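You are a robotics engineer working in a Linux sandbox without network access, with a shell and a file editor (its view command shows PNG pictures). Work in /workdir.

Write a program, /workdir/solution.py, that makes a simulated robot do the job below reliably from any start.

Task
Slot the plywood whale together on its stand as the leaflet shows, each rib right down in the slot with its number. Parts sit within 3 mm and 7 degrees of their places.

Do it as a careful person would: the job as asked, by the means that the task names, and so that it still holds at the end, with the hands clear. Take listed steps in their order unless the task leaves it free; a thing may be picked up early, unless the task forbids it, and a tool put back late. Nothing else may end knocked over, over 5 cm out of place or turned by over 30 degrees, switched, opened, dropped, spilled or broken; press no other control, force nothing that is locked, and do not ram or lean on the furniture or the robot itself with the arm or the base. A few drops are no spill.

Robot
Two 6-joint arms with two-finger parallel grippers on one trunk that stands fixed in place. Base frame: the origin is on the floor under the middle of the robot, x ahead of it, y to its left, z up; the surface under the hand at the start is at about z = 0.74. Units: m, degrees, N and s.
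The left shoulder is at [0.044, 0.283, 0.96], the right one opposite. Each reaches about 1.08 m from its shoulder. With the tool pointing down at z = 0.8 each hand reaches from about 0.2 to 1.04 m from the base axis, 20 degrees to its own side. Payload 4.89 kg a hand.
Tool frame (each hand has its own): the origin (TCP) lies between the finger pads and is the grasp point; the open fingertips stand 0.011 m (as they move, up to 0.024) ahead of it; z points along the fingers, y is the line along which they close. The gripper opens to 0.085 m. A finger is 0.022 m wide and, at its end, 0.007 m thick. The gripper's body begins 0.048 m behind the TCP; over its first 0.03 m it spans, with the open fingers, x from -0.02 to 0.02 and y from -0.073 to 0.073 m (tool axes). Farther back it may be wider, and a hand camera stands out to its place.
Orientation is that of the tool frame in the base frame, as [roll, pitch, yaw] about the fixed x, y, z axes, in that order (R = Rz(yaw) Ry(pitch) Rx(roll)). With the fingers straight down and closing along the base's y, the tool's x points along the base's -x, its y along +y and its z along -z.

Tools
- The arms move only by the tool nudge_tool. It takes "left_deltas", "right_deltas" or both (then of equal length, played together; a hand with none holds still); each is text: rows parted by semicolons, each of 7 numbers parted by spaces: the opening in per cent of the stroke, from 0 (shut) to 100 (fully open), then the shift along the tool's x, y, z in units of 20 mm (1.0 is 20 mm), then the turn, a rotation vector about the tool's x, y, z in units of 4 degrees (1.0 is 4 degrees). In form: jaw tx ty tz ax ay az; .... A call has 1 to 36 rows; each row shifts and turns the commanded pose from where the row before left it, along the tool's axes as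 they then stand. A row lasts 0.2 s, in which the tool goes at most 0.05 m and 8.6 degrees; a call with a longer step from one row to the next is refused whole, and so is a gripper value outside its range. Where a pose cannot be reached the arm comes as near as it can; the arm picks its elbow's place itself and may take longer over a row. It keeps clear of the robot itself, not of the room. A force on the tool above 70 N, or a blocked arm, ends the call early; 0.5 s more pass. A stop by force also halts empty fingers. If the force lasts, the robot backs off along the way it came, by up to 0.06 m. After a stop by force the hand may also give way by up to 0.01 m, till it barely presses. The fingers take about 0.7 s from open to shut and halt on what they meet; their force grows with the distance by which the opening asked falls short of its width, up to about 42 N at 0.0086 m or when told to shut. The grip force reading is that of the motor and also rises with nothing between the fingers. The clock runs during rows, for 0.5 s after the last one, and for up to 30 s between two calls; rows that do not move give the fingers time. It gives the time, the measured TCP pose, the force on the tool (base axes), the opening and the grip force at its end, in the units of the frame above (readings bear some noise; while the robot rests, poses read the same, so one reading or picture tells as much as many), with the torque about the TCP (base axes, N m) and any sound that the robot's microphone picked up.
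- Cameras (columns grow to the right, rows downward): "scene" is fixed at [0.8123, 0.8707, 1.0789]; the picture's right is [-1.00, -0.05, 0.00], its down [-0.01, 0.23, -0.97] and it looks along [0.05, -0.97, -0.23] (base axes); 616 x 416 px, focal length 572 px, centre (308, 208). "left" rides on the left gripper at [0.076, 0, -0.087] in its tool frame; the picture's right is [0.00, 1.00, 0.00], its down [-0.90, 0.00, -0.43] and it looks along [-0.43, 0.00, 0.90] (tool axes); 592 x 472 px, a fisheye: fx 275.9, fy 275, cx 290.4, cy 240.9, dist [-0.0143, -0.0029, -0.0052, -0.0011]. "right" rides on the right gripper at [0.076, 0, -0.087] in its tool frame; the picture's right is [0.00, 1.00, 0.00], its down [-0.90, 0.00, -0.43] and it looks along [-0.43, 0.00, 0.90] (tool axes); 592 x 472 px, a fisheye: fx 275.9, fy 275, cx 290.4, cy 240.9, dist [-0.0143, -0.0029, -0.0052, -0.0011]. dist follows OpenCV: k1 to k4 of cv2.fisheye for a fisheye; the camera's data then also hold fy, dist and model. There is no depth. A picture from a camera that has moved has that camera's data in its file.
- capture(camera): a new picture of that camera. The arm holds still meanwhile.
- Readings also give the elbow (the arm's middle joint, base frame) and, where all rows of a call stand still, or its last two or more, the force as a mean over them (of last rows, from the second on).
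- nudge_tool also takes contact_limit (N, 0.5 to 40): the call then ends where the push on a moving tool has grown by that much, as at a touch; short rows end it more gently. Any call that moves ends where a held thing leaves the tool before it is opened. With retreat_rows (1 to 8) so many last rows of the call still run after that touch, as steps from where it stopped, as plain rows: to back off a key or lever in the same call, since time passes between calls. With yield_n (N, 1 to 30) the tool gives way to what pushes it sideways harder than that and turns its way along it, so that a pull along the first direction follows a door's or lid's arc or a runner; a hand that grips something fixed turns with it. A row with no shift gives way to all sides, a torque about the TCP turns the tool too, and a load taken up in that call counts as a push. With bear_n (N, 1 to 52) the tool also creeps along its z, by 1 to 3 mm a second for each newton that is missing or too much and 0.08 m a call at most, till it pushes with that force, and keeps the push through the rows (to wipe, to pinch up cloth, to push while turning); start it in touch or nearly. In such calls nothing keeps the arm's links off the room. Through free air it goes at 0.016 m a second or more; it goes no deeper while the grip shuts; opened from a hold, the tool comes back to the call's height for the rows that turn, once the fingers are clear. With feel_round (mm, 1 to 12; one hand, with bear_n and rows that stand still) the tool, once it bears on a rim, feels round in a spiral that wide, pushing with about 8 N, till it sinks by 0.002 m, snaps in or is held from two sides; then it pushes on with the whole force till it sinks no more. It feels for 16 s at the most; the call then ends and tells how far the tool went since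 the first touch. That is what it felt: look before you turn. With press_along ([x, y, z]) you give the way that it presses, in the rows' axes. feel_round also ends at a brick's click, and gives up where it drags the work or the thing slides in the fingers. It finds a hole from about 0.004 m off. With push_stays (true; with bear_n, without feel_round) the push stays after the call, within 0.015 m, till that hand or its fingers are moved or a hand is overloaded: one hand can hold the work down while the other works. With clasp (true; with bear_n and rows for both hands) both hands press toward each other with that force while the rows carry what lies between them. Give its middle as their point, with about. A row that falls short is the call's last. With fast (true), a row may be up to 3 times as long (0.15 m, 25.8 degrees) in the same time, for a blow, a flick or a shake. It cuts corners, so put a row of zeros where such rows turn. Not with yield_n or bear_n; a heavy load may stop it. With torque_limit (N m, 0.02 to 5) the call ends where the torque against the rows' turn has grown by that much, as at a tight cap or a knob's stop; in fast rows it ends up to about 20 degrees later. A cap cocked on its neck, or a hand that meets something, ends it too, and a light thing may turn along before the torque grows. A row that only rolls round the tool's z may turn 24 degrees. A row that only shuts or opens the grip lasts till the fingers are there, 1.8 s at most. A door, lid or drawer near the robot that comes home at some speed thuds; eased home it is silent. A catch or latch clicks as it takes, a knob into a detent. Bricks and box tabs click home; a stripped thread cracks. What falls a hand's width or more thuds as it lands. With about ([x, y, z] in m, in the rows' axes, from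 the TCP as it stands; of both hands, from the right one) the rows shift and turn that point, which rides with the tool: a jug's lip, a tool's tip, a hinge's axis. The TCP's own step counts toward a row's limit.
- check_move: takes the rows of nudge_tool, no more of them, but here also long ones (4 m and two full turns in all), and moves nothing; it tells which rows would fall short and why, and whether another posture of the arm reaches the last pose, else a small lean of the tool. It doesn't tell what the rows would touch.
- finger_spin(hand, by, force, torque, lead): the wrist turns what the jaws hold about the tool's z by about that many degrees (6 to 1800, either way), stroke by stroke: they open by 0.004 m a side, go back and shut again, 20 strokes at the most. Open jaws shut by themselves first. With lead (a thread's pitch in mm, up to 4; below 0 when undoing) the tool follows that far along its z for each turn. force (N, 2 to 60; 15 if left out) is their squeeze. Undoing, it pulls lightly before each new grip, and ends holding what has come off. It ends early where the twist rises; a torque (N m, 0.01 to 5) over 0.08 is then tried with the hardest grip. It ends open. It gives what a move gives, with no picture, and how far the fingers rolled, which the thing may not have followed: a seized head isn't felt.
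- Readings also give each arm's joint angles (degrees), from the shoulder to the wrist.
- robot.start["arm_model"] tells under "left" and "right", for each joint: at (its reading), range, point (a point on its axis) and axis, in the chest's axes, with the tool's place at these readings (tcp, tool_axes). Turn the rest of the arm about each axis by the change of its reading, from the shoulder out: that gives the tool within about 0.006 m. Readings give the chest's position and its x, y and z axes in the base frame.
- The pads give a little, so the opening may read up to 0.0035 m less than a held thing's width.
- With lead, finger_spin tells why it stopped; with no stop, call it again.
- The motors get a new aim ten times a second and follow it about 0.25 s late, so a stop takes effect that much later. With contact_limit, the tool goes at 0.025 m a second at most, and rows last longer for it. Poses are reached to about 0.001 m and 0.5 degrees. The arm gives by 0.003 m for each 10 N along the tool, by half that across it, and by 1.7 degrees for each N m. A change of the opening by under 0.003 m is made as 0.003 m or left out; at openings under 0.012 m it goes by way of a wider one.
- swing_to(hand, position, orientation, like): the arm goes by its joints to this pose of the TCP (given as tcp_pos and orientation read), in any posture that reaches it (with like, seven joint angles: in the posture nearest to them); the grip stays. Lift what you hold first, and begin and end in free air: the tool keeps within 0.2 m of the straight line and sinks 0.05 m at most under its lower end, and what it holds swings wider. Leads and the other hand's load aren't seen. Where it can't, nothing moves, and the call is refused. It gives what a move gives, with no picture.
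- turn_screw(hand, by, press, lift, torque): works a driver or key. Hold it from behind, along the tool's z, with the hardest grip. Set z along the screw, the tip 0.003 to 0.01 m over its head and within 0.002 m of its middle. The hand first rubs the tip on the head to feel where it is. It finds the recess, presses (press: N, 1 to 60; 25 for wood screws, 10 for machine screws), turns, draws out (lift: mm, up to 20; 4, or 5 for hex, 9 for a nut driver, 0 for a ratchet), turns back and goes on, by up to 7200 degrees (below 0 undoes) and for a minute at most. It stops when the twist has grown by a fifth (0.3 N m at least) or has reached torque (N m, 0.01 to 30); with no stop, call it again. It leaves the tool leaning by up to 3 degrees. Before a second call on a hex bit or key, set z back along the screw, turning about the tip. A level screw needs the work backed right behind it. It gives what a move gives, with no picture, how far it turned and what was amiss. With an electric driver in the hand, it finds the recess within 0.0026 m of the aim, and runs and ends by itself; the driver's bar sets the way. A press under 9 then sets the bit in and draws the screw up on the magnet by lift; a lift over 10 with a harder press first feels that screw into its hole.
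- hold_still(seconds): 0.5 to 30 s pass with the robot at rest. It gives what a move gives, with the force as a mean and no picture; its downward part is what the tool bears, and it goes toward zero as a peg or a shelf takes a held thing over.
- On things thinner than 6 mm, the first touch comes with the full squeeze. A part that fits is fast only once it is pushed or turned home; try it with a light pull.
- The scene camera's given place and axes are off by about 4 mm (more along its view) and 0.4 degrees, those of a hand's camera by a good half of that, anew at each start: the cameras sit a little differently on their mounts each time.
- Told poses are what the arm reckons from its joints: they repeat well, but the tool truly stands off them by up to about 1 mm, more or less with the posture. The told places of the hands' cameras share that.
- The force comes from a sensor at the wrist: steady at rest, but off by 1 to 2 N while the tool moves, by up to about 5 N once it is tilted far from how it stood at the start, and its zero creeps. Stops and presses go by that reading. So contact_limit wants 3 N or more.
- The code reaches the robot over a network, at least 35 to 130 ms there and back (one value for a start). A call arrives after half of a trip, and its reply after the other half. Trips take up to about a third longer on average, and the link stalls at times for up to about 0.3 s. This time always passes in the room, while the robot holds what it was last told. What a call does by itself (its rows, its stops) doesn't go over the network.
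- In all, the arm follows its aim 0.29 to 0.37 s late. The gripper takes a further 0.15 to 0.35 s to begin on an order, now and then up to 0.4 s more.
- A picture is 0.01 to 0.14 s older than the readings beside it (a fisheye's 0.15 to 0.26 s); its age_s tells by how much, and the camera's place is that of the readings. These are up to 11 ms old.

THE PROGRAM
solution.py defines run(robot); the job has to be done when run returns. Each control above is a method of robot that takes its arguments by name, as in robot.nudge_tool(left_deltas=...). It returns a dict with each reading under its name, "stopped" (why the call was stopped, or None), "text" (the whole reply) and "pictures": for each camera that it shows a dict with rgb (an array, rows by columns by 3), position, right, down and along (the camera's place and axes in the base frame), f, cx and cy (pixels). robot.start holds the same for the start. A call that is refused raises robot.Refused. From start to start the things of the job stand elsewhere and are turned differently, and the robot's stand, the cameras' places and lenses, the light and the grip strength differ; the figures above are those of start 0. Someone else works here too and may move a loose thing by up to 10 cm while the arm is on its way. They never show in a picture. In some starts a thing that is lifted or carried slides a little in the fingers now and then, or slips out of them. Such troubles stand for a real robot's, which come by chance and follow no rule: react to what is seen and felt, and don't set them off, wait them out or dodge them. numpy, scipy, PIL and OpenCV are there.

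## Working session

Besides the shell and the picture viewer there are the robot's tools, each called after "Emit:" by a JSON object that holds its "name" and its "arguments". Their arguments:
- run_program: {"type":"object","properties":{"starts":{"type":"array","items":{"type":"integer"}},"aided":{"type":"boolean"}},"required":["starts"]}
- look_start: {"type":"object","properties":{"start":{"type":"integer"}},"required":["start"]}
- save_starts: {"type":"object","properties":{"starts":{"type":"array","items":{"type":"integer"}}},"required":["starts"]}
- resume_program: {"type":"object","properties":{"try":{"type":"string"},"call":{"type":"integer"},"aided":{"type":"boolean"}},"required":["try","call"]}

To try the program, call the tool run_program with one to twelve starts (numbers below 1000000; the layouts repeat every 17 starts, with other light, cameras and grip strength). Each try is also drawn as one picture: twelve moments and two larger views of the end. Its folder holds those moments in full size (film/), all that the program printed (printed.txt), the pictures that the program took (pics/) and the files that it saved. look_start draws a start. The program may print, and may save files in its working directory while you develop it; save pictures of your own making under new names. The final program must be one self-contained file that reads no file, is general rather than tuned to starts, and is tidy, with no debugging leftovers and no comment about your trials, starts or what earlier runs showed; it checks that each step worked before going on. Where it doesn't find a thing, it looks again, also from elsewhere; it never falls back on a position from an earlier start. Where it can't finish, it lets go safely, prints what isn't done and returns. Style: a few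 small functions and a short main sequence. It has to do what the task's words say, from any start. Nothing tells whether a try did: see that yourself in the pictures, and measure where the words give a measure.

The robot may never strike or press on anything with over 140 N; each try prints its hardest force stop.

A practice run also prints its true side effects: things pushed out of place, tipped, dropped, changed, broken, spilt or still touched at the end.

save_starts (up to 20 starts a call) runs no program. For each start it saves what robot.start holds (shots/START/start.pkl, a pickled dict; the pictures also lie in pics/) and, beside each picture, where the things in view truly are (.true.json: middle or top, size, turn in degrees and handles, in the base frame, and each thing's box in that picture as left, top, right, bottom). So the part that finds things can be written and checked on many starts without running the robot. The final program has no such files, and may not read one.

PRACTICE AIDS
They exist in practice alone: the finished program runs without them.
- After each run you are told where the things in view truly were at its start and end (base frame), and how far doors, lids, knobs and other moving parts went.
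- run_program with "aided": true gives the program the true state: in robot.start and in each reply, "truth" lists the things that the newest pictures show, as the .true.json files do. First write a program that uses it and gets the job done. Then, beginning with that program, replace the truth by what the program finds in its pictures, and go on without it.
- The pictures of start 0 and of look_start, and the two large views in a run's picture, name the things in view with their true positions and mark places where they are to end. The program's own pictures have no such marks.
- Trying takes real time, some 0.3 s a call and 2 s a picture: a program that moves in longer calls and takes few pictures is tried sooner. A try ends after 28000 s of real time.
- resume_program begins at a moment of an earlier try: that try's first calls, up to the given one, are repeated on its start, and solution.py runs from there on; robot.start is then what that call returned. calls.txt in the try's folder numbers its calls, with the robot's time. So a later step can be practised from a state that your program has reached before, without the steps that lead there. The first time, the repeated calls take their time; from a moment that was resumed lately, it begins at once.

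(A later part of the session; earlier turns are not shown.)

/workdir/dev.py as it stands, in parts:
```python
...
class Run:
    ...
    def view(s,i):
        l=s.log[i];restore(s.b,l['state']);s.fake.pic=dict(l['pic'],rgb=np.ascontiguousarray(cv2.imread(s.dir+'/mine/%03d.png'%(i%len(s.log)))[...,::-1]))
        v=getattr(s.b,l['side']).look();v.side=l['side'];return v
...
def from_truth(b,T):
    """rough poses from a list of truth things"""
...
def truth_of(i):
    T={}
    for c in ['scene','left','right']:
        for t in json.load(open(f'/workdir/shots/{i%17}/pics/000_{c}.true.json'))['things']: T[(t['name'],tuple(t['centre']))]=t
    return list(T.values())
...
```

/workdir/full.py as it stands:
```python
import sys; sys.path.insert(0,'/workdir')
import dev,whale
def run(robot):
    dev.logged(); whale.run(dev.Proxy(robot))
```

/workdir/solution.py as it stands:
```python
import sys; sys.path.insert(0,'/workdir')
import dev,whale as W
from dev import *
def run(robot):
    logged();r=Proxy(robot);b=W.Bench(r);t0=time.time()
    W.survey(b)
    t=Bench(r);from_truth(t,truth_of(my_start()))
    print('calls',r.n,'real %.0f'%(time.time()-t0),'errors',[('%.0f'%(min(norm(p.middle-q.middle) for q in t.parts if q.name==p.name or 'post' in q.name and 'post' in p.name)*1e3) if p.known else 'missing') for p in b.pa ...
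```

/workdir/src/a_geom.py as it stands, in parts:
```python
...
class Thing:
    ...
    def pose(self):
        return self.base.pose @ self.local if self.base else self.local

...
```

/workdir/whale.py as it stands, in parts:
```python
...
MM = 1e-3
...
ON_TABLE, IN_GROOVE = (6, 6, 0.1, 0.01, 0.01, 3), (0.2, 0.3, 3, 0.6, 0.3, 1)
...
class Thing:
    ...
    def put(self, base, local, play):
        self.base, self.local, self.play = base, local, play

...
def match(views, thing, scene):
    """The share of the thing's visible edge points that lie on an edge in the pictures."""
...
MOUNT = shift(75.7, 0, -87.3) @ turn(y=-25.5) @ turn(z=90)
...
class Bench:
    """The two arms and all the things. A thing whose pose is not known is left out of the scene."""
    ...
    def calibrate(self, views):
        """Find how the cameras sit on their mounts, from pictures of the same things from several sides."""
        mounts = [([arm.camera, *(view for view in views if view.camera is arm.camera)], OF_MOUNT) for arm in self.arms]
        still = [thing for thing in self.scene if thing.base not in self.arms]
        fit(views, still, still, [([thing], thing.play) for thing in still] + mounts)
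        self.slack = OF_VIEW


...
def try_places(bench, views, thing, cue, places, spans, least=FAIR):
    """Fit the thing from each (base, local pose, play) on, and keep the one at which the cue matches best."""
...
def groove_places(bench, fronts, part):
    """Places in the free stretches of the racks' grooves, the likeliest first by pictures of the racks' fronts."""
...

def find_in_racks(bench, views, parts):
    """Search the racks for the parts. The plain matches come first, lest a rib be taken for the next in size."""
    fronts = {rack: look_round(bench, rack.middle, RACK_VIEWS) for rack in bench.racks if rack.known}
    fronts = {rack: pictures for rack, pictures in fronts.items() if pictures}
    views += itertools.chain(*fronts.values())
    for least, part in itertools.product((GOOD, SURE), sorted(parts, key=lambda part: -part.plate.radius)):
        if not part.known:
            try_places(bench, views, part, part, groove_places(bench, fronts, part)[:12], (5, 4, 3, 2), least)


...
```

Emit:
{"name": "run_program", "arguments": {"starts": [116,105,102,103,108,123,121,112], "aided": true}}

```text
start 116: the program ran to its end; ended at 69 s after 36 calls; force stops 0; side effects: none; picture: runs/046_start116/film.png
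truly, at the start (base frame, m): whale stand middle [0.796, 0.113, 0.752], turned -68.0 degrees; forked post middle [0.672, 0.48, 0.788], turned -1.0 degrees; forked post middle [0.64, -0.158, 0.788], turned -1.0 degrees; whale spine middle [0.955, 0.139, 0.798], turned -94.0 degrees; whale rib middle [0.821, 0.453, 0.793], turned -1.0 degrees; whale rib middle [0.788, -0.249, 0.791], turned -1.0 degrees; whale rib middle [0.715, -0.15, 0.788], turned -1.0 degrees; whale rib middle [0.744, 0.355, 0.785], turned -1.0 degrees; whale rib middle [0.79, -0.141, 0.782], turned -1.0 degrees; whale rib middle [0.819, 0.345, 0.778], turned -1.0 degrees; whale rib middle [0.713, -0.255, 0.775], turned -1.0 degrees; whale rib middle [0.746, 0.46, 0.771], turned -1.0 degrees; whale rib middle [0.638, -0.248, 0.768], turned -1.0 degrees; whale rib middle [0.67, 0.407, 0.764], turned -1.0 degrees; water spout middle [0.668, 0.34, 0.779], turned -1.0 degrees; tail fluke middle [0.898, -0.181, 0.757], turned 23.0 degrees
truly, at the end (base frame, m): whale stand middle [0.796, 0.113, 0.752], turned -68.0 degrees; forked post middle [0.672, 0.48, 0.788], turned -1.0 degrees; forked post middle [0.64, -0.158, 0.788], turned -1.0 degrees; whale spine middle [0.955, 0.139, 0.798], turned -94.0 degrees; whale rib middle [0.821, 0.453, 0.793], turned -1.0 degrees; whale rib middle [0.788, -0.249, 0.791], turned -1.0 degrees; whale rib middle [0.715, -0.15, 0.788], turned -1.0 degrees; whale rib middle [0.744, 0.355, 0.785], turned -1.0 degrees; whale rib middle [0.79, -0.141, 0.782], turned -1.0 degrees; whale rib middle [0.819, 0.345, 0.778], turned -1.0 degrees; whale rib middle [0.713, -0.255, 0.775], turned -1.0 degrees; whale rib middle [0.746, 0.46, 0.771], turned -1.0 degrees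; whale rib middle [0.638, -0.248, 0.768], turned -1.0 degrees; whale rib middle [0.67, 0.407, 0.764], turned -1.0 degrees; water spout middle [0.668, 0.34, 0.779], turned -1.0 degrees; tail fluke middle [0.898, -0.181, 0.757], turned 23.0 degrees
calls 36 real 122 errors ['1', '1', '0', '1', '0', '0', '1', '0', '1', '0', '1', '0', '1', '1', '1']

start 105: the program ran to its end; ended at 92 s after 37 calls; force stops 0; side effects: none; picture: runs/046_start105/film.png
truly, at the start (base frame, m): whale stand middle [0.763, 0.004, 0.752], turned -68.0 degrees; forked post middle [0.73, 0.353, 0.788], turned -2.0 degrees; forked post middle [0.713, -0.22, 0.788], turned -13.0 degrees; whale spine middle [0.961, -0.048, 0.798], turned -89.0 degrees; whale rib middle [0.879, 0.325, 0.793], turned -2.0 degrees; whale rib middle [0.841, -0.339, 0.791], turned -13.0 degrees; whale rib middle [0.789, -0.227, 0.788], turned -13.0 degrees; whale rib middle [0.801, 0.227, 0.785], turned -2.0 degrees; whale rib middle [0.864, -0.234, 0.782], turned -13.0 degrees; whale rib middle [0.875, 0.217, 0.778], turned -2.0 degrees; whale rib middle [0.766, -0.329, 0.775], turned -13.0 degrees; whale rib middle [0.804, 0.332, 0.771], turned -2.0 degrees; whale rib middle [0.694, -0.308, 0.768], turned -13.0 degrees; whale rib middle [0.727, 0.28, 0.764], turned -2.0 degrees; water spout middle [0.725, 0.213, 0.779], turned -2.0 degrees; tail fluke middle [0.946, -0.349, 0.757], turned -2.0 degrees
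truly, at the end (base frame, m): whale stand middle [0.763, 0.004, 0.752], turned -68.0 degrees; forked post middle [0.73, 0.353, 0.788], turned -2.0 degrees; forked post middle [0.713, -0.22, 0.788], turned -13.0 degrees; whale spine middle [0.961, -0.048, 0.798], turned -89.0 degrees; whale rib middle [0.879, 0.325, 0.793], turned -2.0 degrees; whale rib middle [0.841, -0.339, 0.791], turned -13.0 degrees; whale rib middle [0.789, -0.227, 0.788], turned -13.0 degrees; whale rib middle [0.801, 0.227, 0.785], turned -2.0 degrees; whale rib middle [0.864, -0.234, 0.782], turned -13.0 degrees; whale rib middle [0.875, 0.217, 0.778], turned -2.0 degrees; whale rib middle [0.766, -0.329, 0.775], turned -13.0 degrees; whale rib middle [0.804, 0.332, 0.771], turned -2.0 degrees; whale rib middle [0.694, -0.308, 0.768], turned -13.0 degrees; whale rib middle [0.727, 0.28, 0.764], turned -2.0 degrees; water spout middle [0.725, 0.213, 0.779], turned -2.0 degrees; tail fluke middle [0.946, -0.349, 0.757], turned -2.0 degrees
calls 37 real 210 errors ['0', '0', '1', '1', '1', '0', '1', '1', '1', '1', '1', '0', '0', '1', '0']

start 102: the program ran to its end; ended at 88 s after 37 calls; force stops 0; side effects: none; picture: runs/046_start102/film.png
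truly, at the start (base frame, m): whale stand middle [0.818, -0.063, 0.752], turned -94.0 degrees; forked post middle [0.736, 0.323, 0.788], turned -12.0 degrees; forked post middle [0.675, -0.324, 0.788], turned 15.0 degrees; whale spine middle [0.972, 0.002, 0.798], turned -87.0 degrees; whale rib middle [0.878, 0.269, 0.793], turned -12.0 degrees; whale rib middle [0.843, -0.369, 0.791], turned 15.0 degrees; whale rib middle [0.745, -0.295, 0.788], turned 15.0 degrees; whale rib middle [0.783, 0.187, 0.785], turned -12.0 degrees; whale rib middle [0.815, -0.266, 0.782], turned 15.0 degrees; whale rib middle [0.855, 0.163, 0.778], turned -12.0 degrees; whale rib middle [0.772, -0.396, 0.775], turned 15.0 degrees; whale rib middle [0.806, 0.29, 0.771], turned -12.0 degrees; whale rib middle [0.699, -0.411, 0.768], turned 15.0 degrees; whale rib middle [0.721, 0.252, 0.764], turned -12.0 degrees; water spout middle [0.706, 0.186, 0.779], turned -12.0 degrees; tail fluke middle [0.963, -0.313, 0.757], turned -13.0 degrees
truly, at the end (base frame, m): whale stand middle [0.818, -0.063, 0.752], turned -94.0 degrees; forked post middle [0.736, 0.323, 0.788], turned -12.0 degrees; forked post middle [0.675, -0.324, 0.788], turned 15.0 degrees; whale spine middle [0.972, 0.002, 0.798], turned -87.0 degrees; whale rib middle [0.878, 0.269, 0.793], turned -12.0 degrees; whale rib middle [0.843, -0.369, 0.791], turned 15.0 degrees; whale rib middle [0.745, -0.295, 0.788], turned 15.0 degrees; whale rib middle [0.783, 0.187, 0.785], turned -12.0 degrees; whale rib middle [0.815, -0.266, 0.782], turned 15.0 degrees; whale rib middle [0.855, 0.163, 0.778], turned -12.0 degrees; whale rib middle [0.772, -0.396, 0.775], turned 15.0 degrees; whale rib middle [0.806, 0.29, 0.771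], turned -12.0 degrees; whale rib middle [0.699, -0.411, 0.768], turned 15.0 degrees; whale rib middle [0.721, 0.252, 0.764], turned -12.0 degrees; water spout middle [0.706, 0.186, 0.779], turned -12.0 degrees; tail fluke middle [0.963, -0.313, 0.757], turned -13.0 degrees
calls 37 real 209 errors ['1', '2', '1', '2', '2', '1', '1', '1', '1', '1', '2', '1', '1', '1', '1']

start 103: the program ran to its end; ended at 88 s after 37 calls; force stops 0; side effects: none; picture: runs/046_start103/film.png
truly, at the start (base frame, m): whale stand middle [0.807, -0.068, 0.752], turned -84.0 degrees; forked post middle [0.683, 0.309, 0.788], turned -3.0 degrees; forked post middle [0.682, -0.389, 0.788], turned 10.0 degrees; whale spine middle [0.909, -0.015, 0.798], turned -90.0 degrees; whale rib middle [0.831, 0.278, 0.793], turned -3.0 degrees; whale rib middle [0.844, -0.451, 0.791], turned 10.0 degrees; whale rib middle [0.754, -0.367, 0.788], turned 10.0 degrees; whale rib middle [0.751, 0.182, 0.785], turned -3.0 degrees; whale rib middle [0.826, -0.345, 0.782], turned 10.0 degrees; whale rib middle [0.826, 0.17, 0.778], turned -3.0 degrees; whale rib middle [0.771, -0.47, 0.775], turned 10.0 degrees; whale rib middle [0.756, 0.287, 0.771], turned -3.0 degrees; whale rib middle [0.697, -0.478, 0.768], turned 10.0 degrees; whale rib middle [0.679, 0.236, 0.764], turned -3.0 degrees; water spout middle [0.675, 0.169, 0.779], turned -3.0 degrees; tail fluke middle [0.957, -0.387, 0.757], turned 0.0 degrees
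truly, at the end (base frame, m): whale stand middle [0.807, -0.068, 0.752], turned -84.0 degrees; forked post middle [0.683, 0.309, 0.788], turned -3.0 degrees; forked post middle [0.682, -0.389, 0.788], turned 10.0 degrees; whale spine middle [0.909, -0.015, 0.798], turned -90.0 degrees; whale rib middle [0.831, 0.278, 0.793], turned -3.0 degrees; whale rib middle [0.844, -0.451, 0.791], turned 10.0 degrees; whale rib middle [0.754, -0.367, 0.788], turned 10.0 degrees; whale rib middle [0.751, 0.182, 0.785], turned -3.0 degrees; whale rib middle [0.826, -0.345, 0.782], turned 10.0 degrees; whale rib middle [0.826, 0.17, 0.778], turned -3.0 degrees; whale rib middle [0.771, -0.47, 0.775], turned 10.0 degrees; whale rib middle [0.756, 0.287, 0.771], turned -3.0 degrees; whale rib middle [0.697, -0.478, 0.768], turned 10.0 degrees; whale rib middle [0.679, 0.236, 0.764], turned -3.0 degrees; water spout middle [0.675, 0.169, 0.779], turned -3.0 degrees; tail fluke middle [0.957, -0.387, 0.757], turned 0.0 degrees
calls 37 real 206 errors ['1', '1', '1', '1', '0', '1', '1', '1', '1', '1', '1', '1', '1', '1', '1']

start 108: the program ran to its end; ended at 79 s after 36 calls; force stops 0; side effects: none; picture: runs/046_start108/film.png
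truly, at the start (base frame, m): whale stand middle [0.778, -0.079, 0.752], turned -78.0 degrees; forked post middle [0.672, 0.261, 0.788], turned 1.0 degrees; forked post middle [0.7, -0.33, 0.788], turned -27.0 degrees; whale spine middle [0.95, -0.025, 0.798], turned -84.0 degrees; whale rib middle [0.822, 0.24, 0.793], turned 1.0 degrees; whale rib middle [0.794, -0.476, 0.791], turned -27.0 degrees; whale rib middle [0.771, -0.355, 0.788], turned -27.0 degrees; whale rib middle [0.748, 0.139, 0.785], turned 1.0 degrees; whale rib middle [0.843, -0.38, 0.782], turned -27.0 degrees; whale rib middle [0.823, 0.131, 0.778], turned 1.0 degrees; whale rib middle [0.724, -0.448, 0.775], turned -27.0 degrees; whale rib middle [0.747, 0.244, 0.771], turned 1.0 degrees; whale rib middle [0.659, -0.41, 0.768], turned -27.0 degrees; whale rib middle [0.672, 0.188, 0.764], turned 1.0 degrees; water spout middle [0.673, 0.121, 0.779], turned 1.0 degrees; tail fluke middle [0.928, -0.36, 0.757], turned -2.0 degrees
truly, at the end (base frame, m): whale stand middle [0.778, -0.079, 0.752], turned -78.0 degrees; forked post middle [0.672, 0.261, 0.788], turned 1.0 degrees; forked post middle [0.7, -0.33, 0.788], turned -27.0 degrees; whale spine middle [0.95, -0.025, 0.798], turned -84.0 degrees; whale rib middle [0.822, 0.24, 0.793], turned 1.0 degrees; whale rib middle [0.794, -0.476, 0.791], turned -27.0 degrees; whale rib middle [0.771, -0.355, 0.788], turned -27.0 degrees; whale rib middle [0.748, 0.139, 0.785], turned 1.0 degrees; whale rib middle [0.843, -0.38, 0.782], turned -27.0 degrees; whale rib middle [0.823, 0.131, 0.778], turned 1.0 degrees; whale rib middle [0.724, -0.448, 0.775], turned -27.0 degrees; whale rib middle [0.747, 0.244, 0.771], turned 1.0 degrees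; whale rib middle [0.659, -0.41, 0.768], turned -27.0 degrees; whale rib middle [0.672, 0.188, 0.764], turned 1.0 degrees; water spout middle [0.673, 0.121, 0.779], turned 1.0 degrees; tail fluke middle [0.928, -0.36, 0.757], turned -2.0 degrees
calls 36 real 207 errors ['1', '1', '1', '1', '1', '1', '1', '1', '1', '1', '0', '1', '0', '1', '1']

start 123: the program ran to its end; ended at 85 s after 37 calls; force stops 0; side effects: none; picture: runs/046_start123/film.png
truly, at the start (base frame, m): whale stand middle [0.85, -0.111, 0.752], turned -107.0 degrees; forked post middle [0.698, 0.222, 0.788], turned 19.0 degrees; forked post middle [0.725, -0.379, 0.788], turned -16.0 degrees; whale spine middle [0.984, -0.109, 0.798], turned -90.0 degrees; whale rib middle [0.847, 0.248, 0.793], turned 19.0 degrees; whale rib middle [0.846, -0.504, 0.791], turned -16.0 degrees; whale rib middle [0.8, -0.39, 0.788], turned -16.0 degrees; whale rib middle [0.808, 0.129, 0.785], turned 19.0 degrees; whale rib middle [0.875, -0.401, 0.782], turned -16.0 degrees; whale rib middle [0.882, 0.146, 0.778], turned 19.0 degrees; whale rib middle [0.772, -0.491, 0.775], turned -16.0 degrees; whale rib middle [0.774, 0.229, 0.771], turned 19.0 degrees; whale rib middle [0.701, -0.466, 0.768], turned -16.0 degrees; whale rib middle [0.721, 0.153, 0.764], turned 19.0 degrees; water spout middle [0.742, 0.089, 0.779], turned 19.0 degrees; tail fluke middle [1.068, -0.421, 0.757], turned 14.0 degrees
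truly, at the end (base frame, m): whale stand middle [0.85, -0.111, 0.752], turned -107.0 degrees; forked post middle [0.698, 0.222, 0.788], turned 19.0 degrees; forked post middle [0.725, -0.379, 0.788], turned -16.0 degrees; whale spine middle [0.984, -0.109, 0.798], turned -90.0 degrees; whale rib middle [0.847, 0.248, 0.793], turned 19.0 degrees; whale rib middle [0.846, -0.504, 0.791], turned -16.0 degrees; whale rib middle [0.8, -0.39, 0.788], turned -16.0 degrees; whale rib middle [0.808, 0.129, 0.785], turned 19.0 degrees; whale rib middle [0.875, -0.401, 0.782], turned -16.0 degrees; whale rib middle [0.882, 0.146, 0.778], turned 19.0 degrees; whale rib middle [0.772, -0.491, 0.775], turned -16.0 degrees; whale rib middle [0.774, 0.229, 0.771], turned 19.0 degrees; whale rib middle [0.701, -0.466, 0.768], turned -16.0 degrees; whale rib middle [0.721, 0.153, 0.764], turned 19.0 degrees; water spout middle [0.742, 0.089, 0.779], turned 19.0 degrees; tail fluke middle [1.068, -0.421, 0.757], turned 14.0 degrees
calls 37 real 186 errors ['1', '0', '1', '1', '1', '0', '1', '1', '1', '1', '1', '1', '0', '1', '1']

start 121: the program ran to its end; ended at 88 s after 36 calls; force stops 0; side effects: none; picture: runs/046_start121/film.png
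truly, at the start (base frame, m): whale stand middle [0.828, -0.021, 0.752], turned -79.0 degrees; forked post middle [0.788, 0.374, 0.788], turned 0.0 degrees; forked post middle [0.724, -0.269, 0.788], turned 5.0 degrees; whale spine middle [1.008, -0.035, 0.798], turned -78.0 degrees; whale rib middle [0.938, 0.351, 0.793], turned 0.0 degrees; whale rib middle [0.881, -0.344, 0.791], turned 5.0 degrees; whale rib middle [0.798, -0.253, 0.788], turned 5.0 degrees; whale rib middle [0.863, 0.251, 0.785], turned 0.0 degrees; whale rib middle [0.872, -0.236, 0.782], turned 5.0 degrees; whale rib middle [0.938, 0.243, 0.778], turned 0.0 degrees; whale rib middle [0.807, -0.357, 0.775], turned 5.0 degrees; whale rib middle [0.863, 0.356, 0.771], turned 0.0 degrees; whale rib middle [0.732, -0.358, 0.768], turned 5.0 degrees; whale rib middle [0.788, 0.301, 0.764], turned 0.0 degrees; water spout middle [0.788, 0.234, 0.779], turned 0.0 degrees; tail fluke middle [1.052, -0.334, 0.757], turned -30.0 degrees
truly, at the end (base frame, m): whale stand middle [0.828, -0.021, 0.752], turned -79.0 degrees; forked post middle [0.788, 0.374, 0.788], turned 0.0 degrees; forked post middle [0.724, -0.269, 0.788], turned 5.0 degrees; whale spine middle [1.008, -0.035, 0.798], turned -78.0 degrees; whale rib middle [0.938, 0.351, 0.793], turned 0.0 degrees; whale rib middle [0.881, -0.344, 0.791], turned 5.0 degrees; whale rib middle [0.798, -0.253, 0.788], turned 5.0 degrees; whale rib middle [0.863, 0.251, 0.785], turned 0.0 degrees; whale rib middle [0.872, -0.236, 0.782], turned 5.0 degrees; whale rib middle [0.938, 0.243, 0.778], turned 0.0 degrees; whale rib middle [0.807, -0.357, 0.775], turned 5.0 degrees; whale rib middle [0.863, 0.356, 0.771], turned 0.0 degrees; whale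 rib middle [0.732, -0.358, 0.768], turned 5.0 degrees; whale rib middle [0.788, 0.301, 0.764], turned 0.0 degrees; water spout middle [0.788, 0.234, 0.779], turned 0.0 degrees; tail fluke middle [1.052, -0.334, 0.757], turned -30.0 degrees
calls 36 real 197 errors ['1', '1', '2', '1', '1', '1', '1', '1', '1', '1', '1', '0', '1', '2', '1']

start 112: the program ran to its end; ended at 86 s after 37 calls; force stops 0; side effects: none; picture: runs/046_start112/film.png
truly, at the start (base frame, m): whale stand middle [0.798, -0.043, 0.752], turned -76.0 degrees; forked post middle [0.673, 0.287, 0.788], turned 0.0 degrees; forked post middle [0.688, -0.357, 0.788], turned -23.0 degrees; whale spine middle [0.965, 0.023, 0.798], turned -79.0 degrees; whale rib middle [0.823, 0.264, 0.793], turned 0.0 degrees; whale rib middle [0.792, -0.496, 0.791], turned -23.0 degrees; whale rib middle [0.761, -0.377, 0.788], turned -23.0 degrees; whale rib middle [0.748, 0.164, 0.785], turned 0.0 degrees; whale rib middle [0.834, -0.397, 0.782], turned -23.0 degrees; whale rib middle [0.823, 0.156, 0.778], turned 0.0 degrees; whale rib middle [0.72, -0.474, 0.775], turned -23.0 degrees; whale rib middle [0.748, 0.269, 0.771], turned 0.0 degrees; whale rib middle [0.653, -0.44, 0.768], turned -23.0 degrees; whale rib middle [0.673, 0.214, 0.764], turned 0.0 degrees; water spout middle [0.673, 0.147, 0.779], turned 0.0 degrees; tail fluke middle [0.963, -0.292, 0.757], turned 13.0 degrees
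truly, at the end (base frame, m): whale stand middle [0.798, -0.043, 0.752], turned -76.0 degrees; forked post middle [0.673, 0.287, 0.788], turned 0.0 degrees; forked post middle [0.688, -0.357, 0.788], turned -23.0 degrees; whale spine middle [0.965, 0.023, 0.798], turned -79.0 degrees; whale rib middle [0.823, 0.264, 0.793], turned 0.0 degrees; whale rib middle [0.792, -0.496, 0.791], turned -23.0 degrees; whale rib middle [0.761, -0.377, 0.788], turned -23.0 degrees; whale rib middle [0.748, 0.164, 0.785], turned 0.0 degrees; whale rib middle [0.834, -0.397, 0.782], turned -23.0 degrees; whale rib middle [0.823, 0.156, 0.778], turned 0.0 degrees; whale rib middle [0.72, -0.474, 0.775], turned -23.0 degrees; whale rib middle [0.748, 0.269, 0.771], turned 0.0 degrees; whale rib middle [0.653, -0.44, 0.768], turned -23.0 degrees; whale rib middle [0.673, 0.214, 0.764], turned 0.0 degrees; water spout middle [0.673, 0.147, 0.779], turned 0.0 degrees; tail fluke middle [0.963, -0.292, 0.757], turned 13.0 degrees
calls 37 real 192 errors ['1', '0', '1', '1', '0', '0', '1', '1', '1', '1', '1', '1', '1', '1', '0']
```

```bash
cd /workdir && export OMP_NUM_THREADS=1 OPENBLAS_NUM_THREADS=1
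cat > t14.py <<'EOF'
from dev import *
def test(n):
    R=Run(n);V=[R.view(i) for i in range(len(R.log))];b=Bench(R.fake)
    from_truth(b,truth_of(int(R.dir.split('start')[-1])))
    for v in V: v.camera=getattr(b,v.side).camera;v.local=MOUNT.copy()
    b.calibrate(V);b.calibrate(V)
    F=[v for v,l in zip(V,R.log) if '<dictcomp>' in l['who'] or 'find_in_racks' in l['who']]
    racks=sorted(b.racks,key=lambda r:norm(r.middle-F[0].pose[:3,3]))
    fronts={racks[0]:F[:2],racks[1]:F[2:]}
    parts=sorted([p for p in b.parts if p.base in b.racks],key=lambda p:-p.plate.radius)
    true={p:(p.base,p.local.copy()) for p in parts};ms=[match(V,p,b.scene) for p in parts]
    wrong=[]
    for k in range(10):
        for j in (k-1,k+1):
            if 0<=j<10 and k>4:
                p,q=b.ribs[k],b.ribs[j];q.local=None
                loc=true[q][1].copy();loc[1,3]=-p.plate.low[1]
                p.local=None
                try_places(b,V,p,p,[(true[q][0],loc,IN_GROOVE)],(5,4,3,2),0);wrong.append(match(V,p,b.scene))
                p.put(*true[p],IN_GROOVE);q.put(*true[q],IN_GROOVE)
    for p in parts: p.local=None
    out=[]
    for part in parts:
        pl=groove_places(b,fronts,part)
        out.append(next((i for i,(r,l,_) in enumerate(pl) if any(r is true[q][0] and norm((l-true[q][1])[:3,3])<4*MM for q in (b.posts if part in b.posts else [part]))),-1))
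        part.put(*true[part],IN_GROOVE)
    print(n,len(V),len(F),'ranks',out,'least true %.2f'%min(ms),'wrong',' '.join('%.2f'%w for w in wrong),flush=True)
for n in sys.argv[1:]: test(n)
EOF
ls runs | grep ^046 | timeout 500 xargs -P2 -n4 python t14.py
```

```text
046_start102 16 4 ranks [0, 0, 0, 0, 0, 0, 0, 0, 0, 0, 0, 0, 0] least true 0.75 wrong 0.53 0.35 0.44 0.35 0.49 0.26 0.48 0.32 0.43
046_start112 16 4 ranks [0, 0, 0, 0, 0, 0, 0, 0, 0, 0, 0, 0, 0] least true 0.76 wrong 0.44 0.35 0.44 0.37 0.50 0.25 0.54 0.31 0.43
046_start103 16 4 ranks [0, 0, 0, 0, 0, 0, 0, 0, 0, 0, 0, 0, 0] least true 0.71 wrong 0.50 0.34 0.42 0.25 0.53 0.28 0.47 0.26 0.46
046_start116 16 4 ranks [0, 0, 0, 0, 0, 0, 0, 0, 0, 0, 0, 0, 0] least true 0.79 wrong 0.50 0.32 0.49 0.31 0.52 0.31 0.49 0.34 0.46
046_start121 16 4 ranks [0, 0, 0, 0, 0, 0, 0, 0, 0, 0, 0, 0, 0] least true 0.77 wrong 0.42 0.39 0.43 0.29 0.55 0.30 0.52 0.34 0.46
046_start105 16 4 ranks [0, 0, 0, 0, 0, 0, 0, 0, 0, 0, 0, 0, 0] least true 0.76 wrong 0.42 0.32 0.40 0.32 0.48 0.27 0.55 0.38 0.39
046_start123 16 4 ranks [0, 0, 0, 0, 0, 0, 0, 0, 0, 0, 0, 0, 0] least true 0.79 wrong 0.46 0.26 0.43 0.25 0.46 0.20 0.47 0.19 0.40
046_start108 16 4 ranks [0, 0, 0, 0, 0, 0, 0, 0, 0, 0, 0, 0, 0] least true 0.76 wrong 0.45 0.20 0.37 0.33 0.50 0.27 0.47 0.29 0.39
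```

```bash
cd /workdir && cp full.py solution.py
```

```text
(no output)
```

Emit:
{"name": "run_program", "arguments": {"starts": [124,125,126,127,128,129,131,133], "aided": true}}

```text
start 124: the program ran to its end; ended at 1039 s after 474 calls; force stops 0; side effects: none; picture: runs/047_start124/film.png
truly, at the start (base frame, m): whale stand middle [0.832, 0.028, 0.752], turned -90.0 degrees; forked post middle [0.695, 0.374, 0.788], turned -4.0 degrees; forked post middle [0.641, -0.294, 0.788], turned -4.0 degrees; whale spine middle [0.953, 0.056, 0.798], turned -87.0 degrees; whale rib middle [0.842, 0.339, 0.793], turned -4.0 degrees; whale rib middle [0.784, -0.393, 0.791], turned -4.0 degrees; whale rib middle [0.717, -0.29, 0.788], turned -4.0 degrees; whale rib middle [0.76, 0.245, 0.785], turned -4.0 degrees; whale rib middle [0.792, -0.286, 0.782], turned -4.0 degrees; whale rib middle [0.834, 0.231, 0.778], turned -4.0 degrees; whale rib middle [0.709, -0.394, 0.775], turned -4.0 degrees; whale rib middle [0.768, 0.35, 0.771], turned -4.0 degrees; whale rib middle [0.635, -0.384, 0.768], turned -4.0 degrees; whale rib middle [0.689, 0.301, 0.764], turned -4.0 degrees; water spout middle [0.684, 0.234, 0.779], turned -4.0 degrees; tail fluke middle [0.887, -0.349, 0.757], turned 4.0 degrees
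truly, at the end (base frame, m): whale stand middle [0.832, 0.028, 0.752], turned -90.0 degrees; forked post middle [0.832, 0.119, 0.792], turned -90.0 degrees; forked post middle [0.833, -0.063, 0.792], turned -90.0 degrees; whale spine middle [0.833, 0.012, 0.849], turned -90.0 degrees; whale rib middle [0.832, 0.132, 0.839], turned -90.0 degrees; whale rib middle [0.832, 0.106, 0.838], turned 90.0 degrees; whale rib middle [0.833, 0.08, 0.835], turned 90.0 degrees; whale rib middle [0.832, 0.054, 0.832], turned 90.0 degrees; whale rib middle [0.832, 0.028, 0.829], turned -90.0 degrees; whale rib middle [0.833, 0.002, 0.828], turned 90.0 degrees; whale rib middle [0.833, -0.024, 0.828], turned -90.0 degrees; whale rib middle [0.833, -0.05, 0.831], turned 90.0 degrees; whale rib middle [0.833, -0.076, 0.835], turned -90.0 degrees; whale rib middle [0.833, -0.102, 0.842], turned 90.0 degrees; water spout middle [0.832, 0.16, 0.886], turned -90.0 degrees; tail fluke middle [0.833, -0.166, 0.893], turned -90.0 degrees
The whale is slotted together.

start 125: the program ran to its end; ended at 1674 s after 706 calls; force stops 0; side effects: none; picture: runs/047_start125/film.png
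truly, at the start (base frame, m): whale stand middle [0.778, -0.079, 0.752], turned -78.0 degrees; forked post middle [0.672, 0.261, 0.788], turned 1.0 degrees; forked post middle [0.7, -0.33, 0.788], turned -27.0 degrees; whale spine middle [0.95, -0.025, 0.798], turned -84.0 degrees; whale rib middle [0.822, 0.239, 0.793], turned 1.0 degrees; whale rib middle [0.794, -0.476, 0.791], turned -27.0 degrees; whale rib middle [0.771, -0.355, 0.788], turned -27.0 degrees; whale rib middle [0.748, 0.138, 0.785], turned 1.0 degrees; whale rib middle [0.842, -0.38, 0.782], turned -27.0 degrees; whale rib middle [0.823, 0.131, 0.778], turned 1.0 degrees; whale rib middle [0.724, -0.448, 0.775], turned -27.0 degrees; whale rib middle [0.747, 0.244, 0.771], turned 1.0 degrees; whale rib middle [0.659, -0.41, 0.768], turned -27.0 degrees; whale rib middle [0.672, 0.188, 0.764], turned 1.0 degrees; water spout middle [0.673, 0.121, 0.779], turned 1.0 degrees; tail fluke middle [0.928, -0.36, 0.757], turned -2.0 degrees
truly, at the end (base frame, m): whale stand middle [0.778, -0.077, 0.752], turned -78.0 degrees; forked post middle [0.759, 0.012, 0.792], turned -78.0 degrees; forked post middle [0.798, -0.166, 0.792], turned -78.0 degrees; whale spine middle [0.782, -0.093, 0.849], turned -78.0 degrees; whale rib middle [0.756, 0.024, 0.839], turned -78.0 degrees; whale rib middle [0.762, -0.001, 0.838], turned -77.0 degrees; whale rib middle [0.767, -0.026, 0.835], turned -78.0 degrees; whale rib middle [0.773, -0.052, 0.832], turned 102.0 degrees; whale rib middle [0.778, -0.077, 0.829], turned 102.0 degrees; whale rib middle [0.784, -0.103, 0.828], turned 103.0 degrees; whale rib middle [0.789, -0.128, 0.828], turned 101.0 degrees; whale rib middle [0.795, -0.153, 0.831],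 turned 103.0 degrees; whale rib middle [0.8, -0.179, 0.835], turned 103.0 degrees; whale rib middle [0.806, -0.204, 0.842], turned -79.0 degrees; water spout middle [0.75, 0.052, 0.886], turned -77.0 degrees; tail fluke middle [0.82, -0.267, 0.893], turned -78.0 degrees
rib 8: it has slipped out of the fingers
The whale is slotted together.

start 126: the program ran to its end; ended at 1058 s after 490 calls; force stops 0; side effects: none; picture: runs/047_start126/film.png
truly, at the start (base frame, m): whale stand middle [0.743, -0.017, 0.752], turned -70.0 degrees; forked post middle [0.724, 0.348, 0.788], turned 5.0 degrees; forked post middle [0.69, -0.255, 0.788], turned -13.0 degrees; whale spine middle [0.944, 0.077, 0.798], turned -93.0 degrees; whale rib middle [0.876, 0.338, 0.793], turned 5.0 degrees; whale rib middle [0.817, -0.374, 0.791], turned -13.0 degrees; whale rib middle [0.765, -0.262, 0.788], turned -13.0 degrees; whale rib middle [0.81, 0.232, 0.785], turned 5.0 degrees; whale rib middle [0.841, -0.269, 0.782], turned -13.0 degrees; whale rib middle [0.885, 0.231, 0.778], turned 5.0 degrees; whale rib middle [0.742, -0.365, 0.775], turned -13.0 degrees; whale rib middle [0.801, 0.337, 0.771], turned 5.0 degrees; whale rib middle [0.67, -0.343, 0.768], turned -13.0 degrees; whale rib middle [0.731, 0.275, 0.764], turned 5.0 degrees; water spout middle [0.737, 0.208, 0.779], turned 5.0 degrees; tail fluke middle [0.957, -0.358, 0.757], turned -24.0 degrees
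truly, at the end (base frame, m): whale stand middle [0.743, -0.017, 0.752], turned -70.0 degrees; forked post middle [0.713, 0.068, 0.792], turned -70.0 degrees; forked post middle [0.774, -0.103, 0.792], turned -70.0 degrees; whale spine middle [0.749, -0.033, 0.849], turned -70.0 degrees; whale rib middle [0.708, 0.08, 0.839], turned -71.0 degrees; whale rib middle [0.717, 0.056, 0.838], turned -71.0 degrees; whale rib middle [0.726, 0.031, 0.835], turned -70.0 degrees; whale rib middle [0.734, 0.007, 0.832], turned -70.0 degrees; whale rib middle [0.743, -0.018, 0.829], turned -71.0 degrees; whale rib middle [0.752, -0.042, 0.828], turned -71.0 degrees; whale rib middle [0.761, -0.067, 0.828], turned -71.0 degrees; whale rib middle [0.769, -0.091, 0.831], turned -72.0 degrees; whale rib middle [0.778, -0.116, 0.835], turned -70.0 degrees; whale rib middle [0.787, -0.14, 0.842], turned 109.0 degrees; water spout middle [0.699, 0.107, 0.886], turned -70.0 degrees; tail fluke middle [0.808, -0.2, 0.893], turned -71.0 degrees
The whale is slotted together.

start 127: the program ran to its end; ended at 1100 s after 514 calls; force stops 0; side effects: none; picture: runs/047_start127/film.png
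truly, at the start (base frame, m): whale stand middle [0.844, 0.052, 0.752], turned -97.0 degrees; forked post middle [0.691, 0.381, 0.788], turned 13.0 degrees; forked post middle [0.729, -0.195, 0.788], turned -16.0 degrees; whale spine middle [0.977, 0.091, 0.798], turned -96.0 degrees; whale rib middle [0.842, 0.392, 0.793], turned 13.0 degrees; whale rib middle [0.848, -0.322, 0.791], turned -16.0 degrees; whale rib middle [0.803, -0.207, 0.788], turned -16.0 degrees; whale rib middle [0.791, 0.278, 0.785], turned 13.0 degrees; whale rib middle [0.878, -0.218, 0.782], turned -16.0 degrees; whale rib middle [0.866, 0.287, 0.778], turned 13.0 degrees; whale rib middle [0.774, -0.307, 0.775], turned -16.0 degrees; whale rib middle [0.768, 0.38, 0.771], turned 13.0 degrees; whale rib middle [0.703, -0.282, 0.768], turned -16.0 degrees; whale rib middle [0.707, 0.31, 0.764], turned 13.0 degrees; water spout middle [0.722, 0.245, 0.779], turned 13.0 degrees; tail fluke middle [1.018, -0.213, 0.757], turned -6.0 degrees
truly, at the end (base frame, m): whale stand middle [0.845, 0.054, 0.752], turned -97.0 degrees; forked post middle [0.855, 0.144, 0.792], turned -97.0 degrees; forked post middle [0.835, -0.037, 0.792], turned -97.0 degrees; whale spine middle [0.843, 0.038, 0.849], turned -97.0 degrees; whale rib middle [0.857, 0.157, 0.839], turned 83.0 degrees; whale rib middle [0.854, 0.131, 0.838], turned 83.0 degrees; whale rib middle [0.851, 0.105, 0.835], turned -97.0 degrees; whale rib middle [0.848, 0.079, 0.832], turned 84.0 degrees; whale rib middle [0.845, 0.053, 0.829], turned 82.0 degrees; whale rib middle [0.842, 0.028, 0.828], turned 85.0 degrees; whale rib middle [0.839, 0.002, 0.828], turned -97.0 degrees; whale rib middle [0.836, -0.024, 0.831], turned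 -97.0 degrees; whale rib middle [0.833, -0.05, 0.835], turned -98.0 degrees; whale rib middle [0.83, -0.076, 0.842], turned 84.0 degrees; water spout middle [0.86, 0.185, 0.886], turned -96.0 degrees; tail fluke middle [0.823, -0.139, 0.893], turned -97.0 degrees
The whale is slotted together.

start 128: the program ran to its end; ended at 1693 s after 784 calls; force stops 0; side effects: none; picture: runs/047_start128/film.png
truly, at the start (base frame, m): whale stand middle [0.758, 0.006, 0.752], turned -71.0 degrees; forked post middle [0.694, 0.377, 0.788], turned -8.0 degrees; forked post middle [0.72, -0.237, 0.788], turned -4.0 degrees; whale spine middle [0.966, 0.01, 0.798], turned -87.0 degrees; whale rib middle [0.839, 0.333, 0.793], turned -8.0 degrees; whale rib middle [0.863, -0.336, 0.791], turned -4.0 degrees; whale rib middle [0.795, -0.233, 0.788], turned -4.0 degrees; whale rib middle [0.751, 0.244, 0.785], turned -8.0 degrees; whale rib middle [0.871, -0.228, 0.782], turned -4.0 degrees; whale rib middle [0.824, 0.226, 0.778], turned -8.0 degrees; whale rib middle [0.788, -0.337, 0.775], turned -4.0 degrees; whale rib middle [0.766, 0.348, 0.771], turned -8.0 degrees; whale rib middle [0.714, -0.327, 0.768], turned -4.0 degrees; whale rib middle [0.684, 0.305, 0.764], turned -8.0 degrees; water spout middle [0.674, 0.239, 0.779], turned -8.0 degrees; tail fluke middle [0.984, -0.318, 0.757], turned 1.0 degrees
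truly, at the end (base frame, m): whale stand middle [0.758, 0.006, 0.752], turned -71.0 degrees; forked post middle [0.729, 0.092, 0.792], turned -71.0 degrees; forked post middle [0.788, -0.08, 0.792], turned -71.0 degrees; whale spine middle [0.763, -0.009, 0.849], turned -71.0 degrees; whale rib middle [0.724, 0.105, 0.839], turned -71.0 degrees; whale rib middle [0.733, 0.08, 0.838], turned -71.0 degrees; whale rib middle [0.741, 0.055, 0.835], turned -69.0 degrees; whale rib middle [0.749, 0.031, 0.832], turned -70.0 degrees; whale rib middle [0.758, 0.006, 0.829], turned 110.0 degrees; whale rib middle [0.766, -0.018, 0.828], turned -71.0 degrees; whale rib middle [0.775, -0.043, 0.828], turned -71.0 degrees; whale rib middle [0.783, -0.068, 0.831], turned -71.0 degrees; whale rib middle [0.792, -0.092, 0.835], turned -70.0 degrees; whale rib middle [0.8, -0.117, 0.842], turned 109.0 degrees; water spout middle [0.715, 0.131, 0.886], turned -71.0 degrees; tail fluke middle [0.821, -0.177, 0.893], turned -71.0 degrees
rib 7: it has slipped out of the fingers
The whale is slotted together.

start 129: the program ran to its end; ended at 1075 s after 500 calls; force stops 0; side effects: none; picture: runs/047_start129/film.png
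truly, at the start (base frame, m): whale stand middle [0.798, -0.043, 0.752], turned -76.0 degrees; forked post middle [0.673, 0.287, 0.788], turned 0.0 degrees; forked post middle [0.688, -0.357, 0.788], turned -23.0 degrees; whale spine middle [0.965, 0.023, 0.798], turned -79.0 degrees; whale rib middle [0.823, 0.264, 0.793], turned 0.0 degrees; whale rib middle [0.792, -0.496, 0.791], turned -23.0 degrees; whale rib middle [0.761, -0.377, 0.788], turned -23.0 degrees; whale rib middle [0.748, 0.164, 0.785], turned 0.0 degrees; whale rib middle [0.834, -0.397, 0.782], turned -23.0 degrees; whale rib middle [0.823, 0.156, 0.778], turned 0.0 degrees; whale rib middle [0.72, -0.474, 0.775], turned -23.0 degrees; whale rib middle [0.748, 0.269, 0.771], turned 0.0 degrees; whale rib middle [0.653, -0.44, 0.768], turned -23.0 degrees; whale rib middle [0.673, 0.214, 0.764], turned 0.0 degrees; water spout middle [0.673, 0.147, 0.779], turned 0.0 degrees; tail fluke middle [0.963, -0.292, 0.757], turned 13.0 degrees
truly, at the end (base frame, m): whale stand middle [0.798, -0.042, 0.752], turned -76.0 degrees; forked post middle [0.777, 0.047, 0.792], turned -76.0 degrees; forked post middle [0.819, -0.13, 0.792], turned -76.0 degrees; whale spine middle [0.802, -0.057, 0.849], turned -76.0 degrees; whale rib middle [0.773, 0.059, 0.839], turned -76.0 degrees; whale rib middle [0.78, 0.034, 0.838], turned 104.0 degrees; whale rib middle [0.786, 0.009, 0.835], turned -76.0 degrees; whale rib middle [0.792, -0.016, 0.832], turned 105.0 degrees; whale rib middle [0.798, -0.042, 0.829], turned -75.0 degrees; whale rib middle [0.804, -0.067, 0.828], turned 103.0 degrees; whale rib middle [0.81, -0.092, 0.828], turned -77.0 degrees; whale rib middle [0.816, -0.118, 0.831], turned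 104.0 degrees; whale rib middle [0.822, -0.143, 0.835], turned -77.0 degrees; whale rib middle [0.828, -0.168, 0.842], turned 104.0 degrees; water spout middle [0.767, 0.087, 0.886], turned -76.0 degrees; tail fluke middle [0.843, -0.23, 0.893], turned -76.0 degrees
The whale is slotted together.

start 131: the program ran to its end; ended at 1344 s after 595 calls; force stops 0; side effects: none; picture: runs/047_start131/film.png
truly, at the start (base frame, m): whale stand middle [0.873, -0.108, 0.752], turned -88.0 degrees; forked post middle [0.752, 0.226, 0.788], turned -1.0 degrees; forked post middle [0.753, -0.404, 0.788], turned 18.0 degrees; whale spine middle [0.975, -0.059, 0.798], turned -93.0 degrees; whale rib middle [0.902, 0.201, 0.793], turned -1.0 degrees; whale rib middle [0.923, -0.44, 0.791], turned 18.0 degrees; whale rib middle [0.821, -0.371, 0.788], turned 18.0 degrees; whale rib middle [0.825, 0.102, 0.785], turned -1.0 degrees; whale rib middle [0.889, -0.338, 0.782], turned 18.0 degrees; whale rib middle [0.9, 0.092, 0.778], turned -1.0 degrees; whale rib middle [0.854, -0.47, 0.775], turned 18.0 degrees; whale rib middle [0.827, 0.207, 0.771], turned -1.0 degrees; whale rib middle [0.781, -0.489, 0.768], turned 18.0 degrees; whale rib middle [0.751, 0.153, 0.764], turned -1.0 degrees; water spout middle [0.749, 0.086, 0.779], turned -1.0 degrees; tail fluke middle [1.068, -0.439, 0.757], turned -6.0 degrees
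truly, at the end (base frame, m): whale stand middle [0.873, -0.108, 0.752], turned -88.0 degrees; forked post middle [0.87, -0.017, 0.792], turned 92.0 degrees; forked post middle [0.875, -0.199, 0.792], turned -88.0 degrees; whale spine middle [0.873, -0.124, 0.849], turned -88.0 degrees; whale rib middle [0.869, -0.004, 0.839], turned -88.0 degrees; whale rib middle [0.87, -0.03, 0.838], turned 92.0 degrees; whale rib middle [0.871, -0.056, 0.835], turned 92.0 degrees; whale rib middle [0.872, -0.082, 0.832], turned 92.0 degrees; whale rib middle [0.872, -0.108, 0.829], turned -88.0 degrees; whale rib middle [0.873, -0.134, 0.828], turned 92.0 degrees; whale rib middle [0.874, -0.16, 0.828], turned -88.0 degrees; whale rib middle [0.875, -0.186, 0.831], turned 92.0 degrees; whale rib middle [0.876, -0.212, 0.835], turned -89.0 degrees; whale rib middle [0.876, -0.238, 0.842], turned -89.0 degrees; water spout middle [0.869, 0.024, 0.886], turned -87.0 degrees; tail fluke middle [0.878, -0.302, 0.893], turned -88.0 degrees
post 1: it has slid in the fingers
rib 8: it has slipped out of the fingers
The whale is slotted together.

start 133: the program ran to its end; ended at 1128 s after 498 calls; force stops 0; side effects: none; picture: runs/047_start133/film.png
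truly, at the start (base frame, m): whale stand middle [0.796, 0.113, 0.752], turned -68.0 degrees; forked post middle [0.672, 0.48, 0.788], turned -1.0 degrees; forked post middle [0.64, -0.158, 0.788], turned -1.0 degrees; whale spine middle [0.955, 0.139, 0.798], turned -94.0 degrees; whale rib middle [0.821, 0.453, 0.793], turned -1.0 degrees; whale rib middle [0.788, -0.249, 0.791], turned -1.0 degrees; whale rib middle [0.715, -0.15, 0.788], turned -1.0 degrees; whale rib middle [0.744, 0.355, 0.785], turned -1.0 degrees; whale rib middle [0.79, -0.141, 0.782], turned -1.0 degrees; whale rib middle [0.819, 0.345, 0.778], turned -1.0 degrees; whale rib middle [0.713, -0.255, 0.775], turned -1.0 degrees; whale rib middle [0.746, 0.46, 0.771], turned -1.0 degrees; whale rib middle [0.638, -0.248, 0.768], turned -1.0 degrees; whale rib middle [0.67, 0.407, 0.764], turned -1.0 degrees; water spout middle [0.668, 0.34, 0.779], turned -1.0 degrees; tail fluke middle [0.898, -0.181, 0.757], turned 23.0 degrees
truly, at the end (base frame, m): whale stand middle [0.796, 0.112, 0.752], turned -68.0 degrees; forked post middle [0.763, 0.197, 0.792], turned -68.0 degrees; forked post middle [0.83, 0.028, 0.792], turned 112.0 degrees; whale spine middle [0.802, 0.097, 0.849], turned -68.0 degrees; whale rib middle [0.758, 0.209, 0.839], turned -68.0 degrees; whale rib middle [0.767, 0.184, 0.838], turned 112.0 degrees; whale rib middle [0.777, 0.161, 0.835], turned 114.0 degrees; whale rib middle [0.786, 0.136, 0.832], turned -66.0 degrees; whale rib middle [0.797, 0.112, 0.829], turned 111.0 degrees; whale rib middle [0.806, 0.088, 0.828], turned -68.0 degrees; whale rib middle [0.816, 0.064, 0.828], turned -69.0 degrees; whale rib middle [0.825, 0.04, 0.831], turned -67.0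 degrees; whale rib middle [0.835, 0.016, 0.835], turned 113.0 degrees; whale rib middle [0.845, -0.008, 0.842], turned 112.0 degrees; water spout middle [0.747, 0.235, 0.886], turned -69.0 degrees; tail fluke middle [0.868, -0.068, 0.893], turned -68.0 degrees
The whale is slotted together.
```

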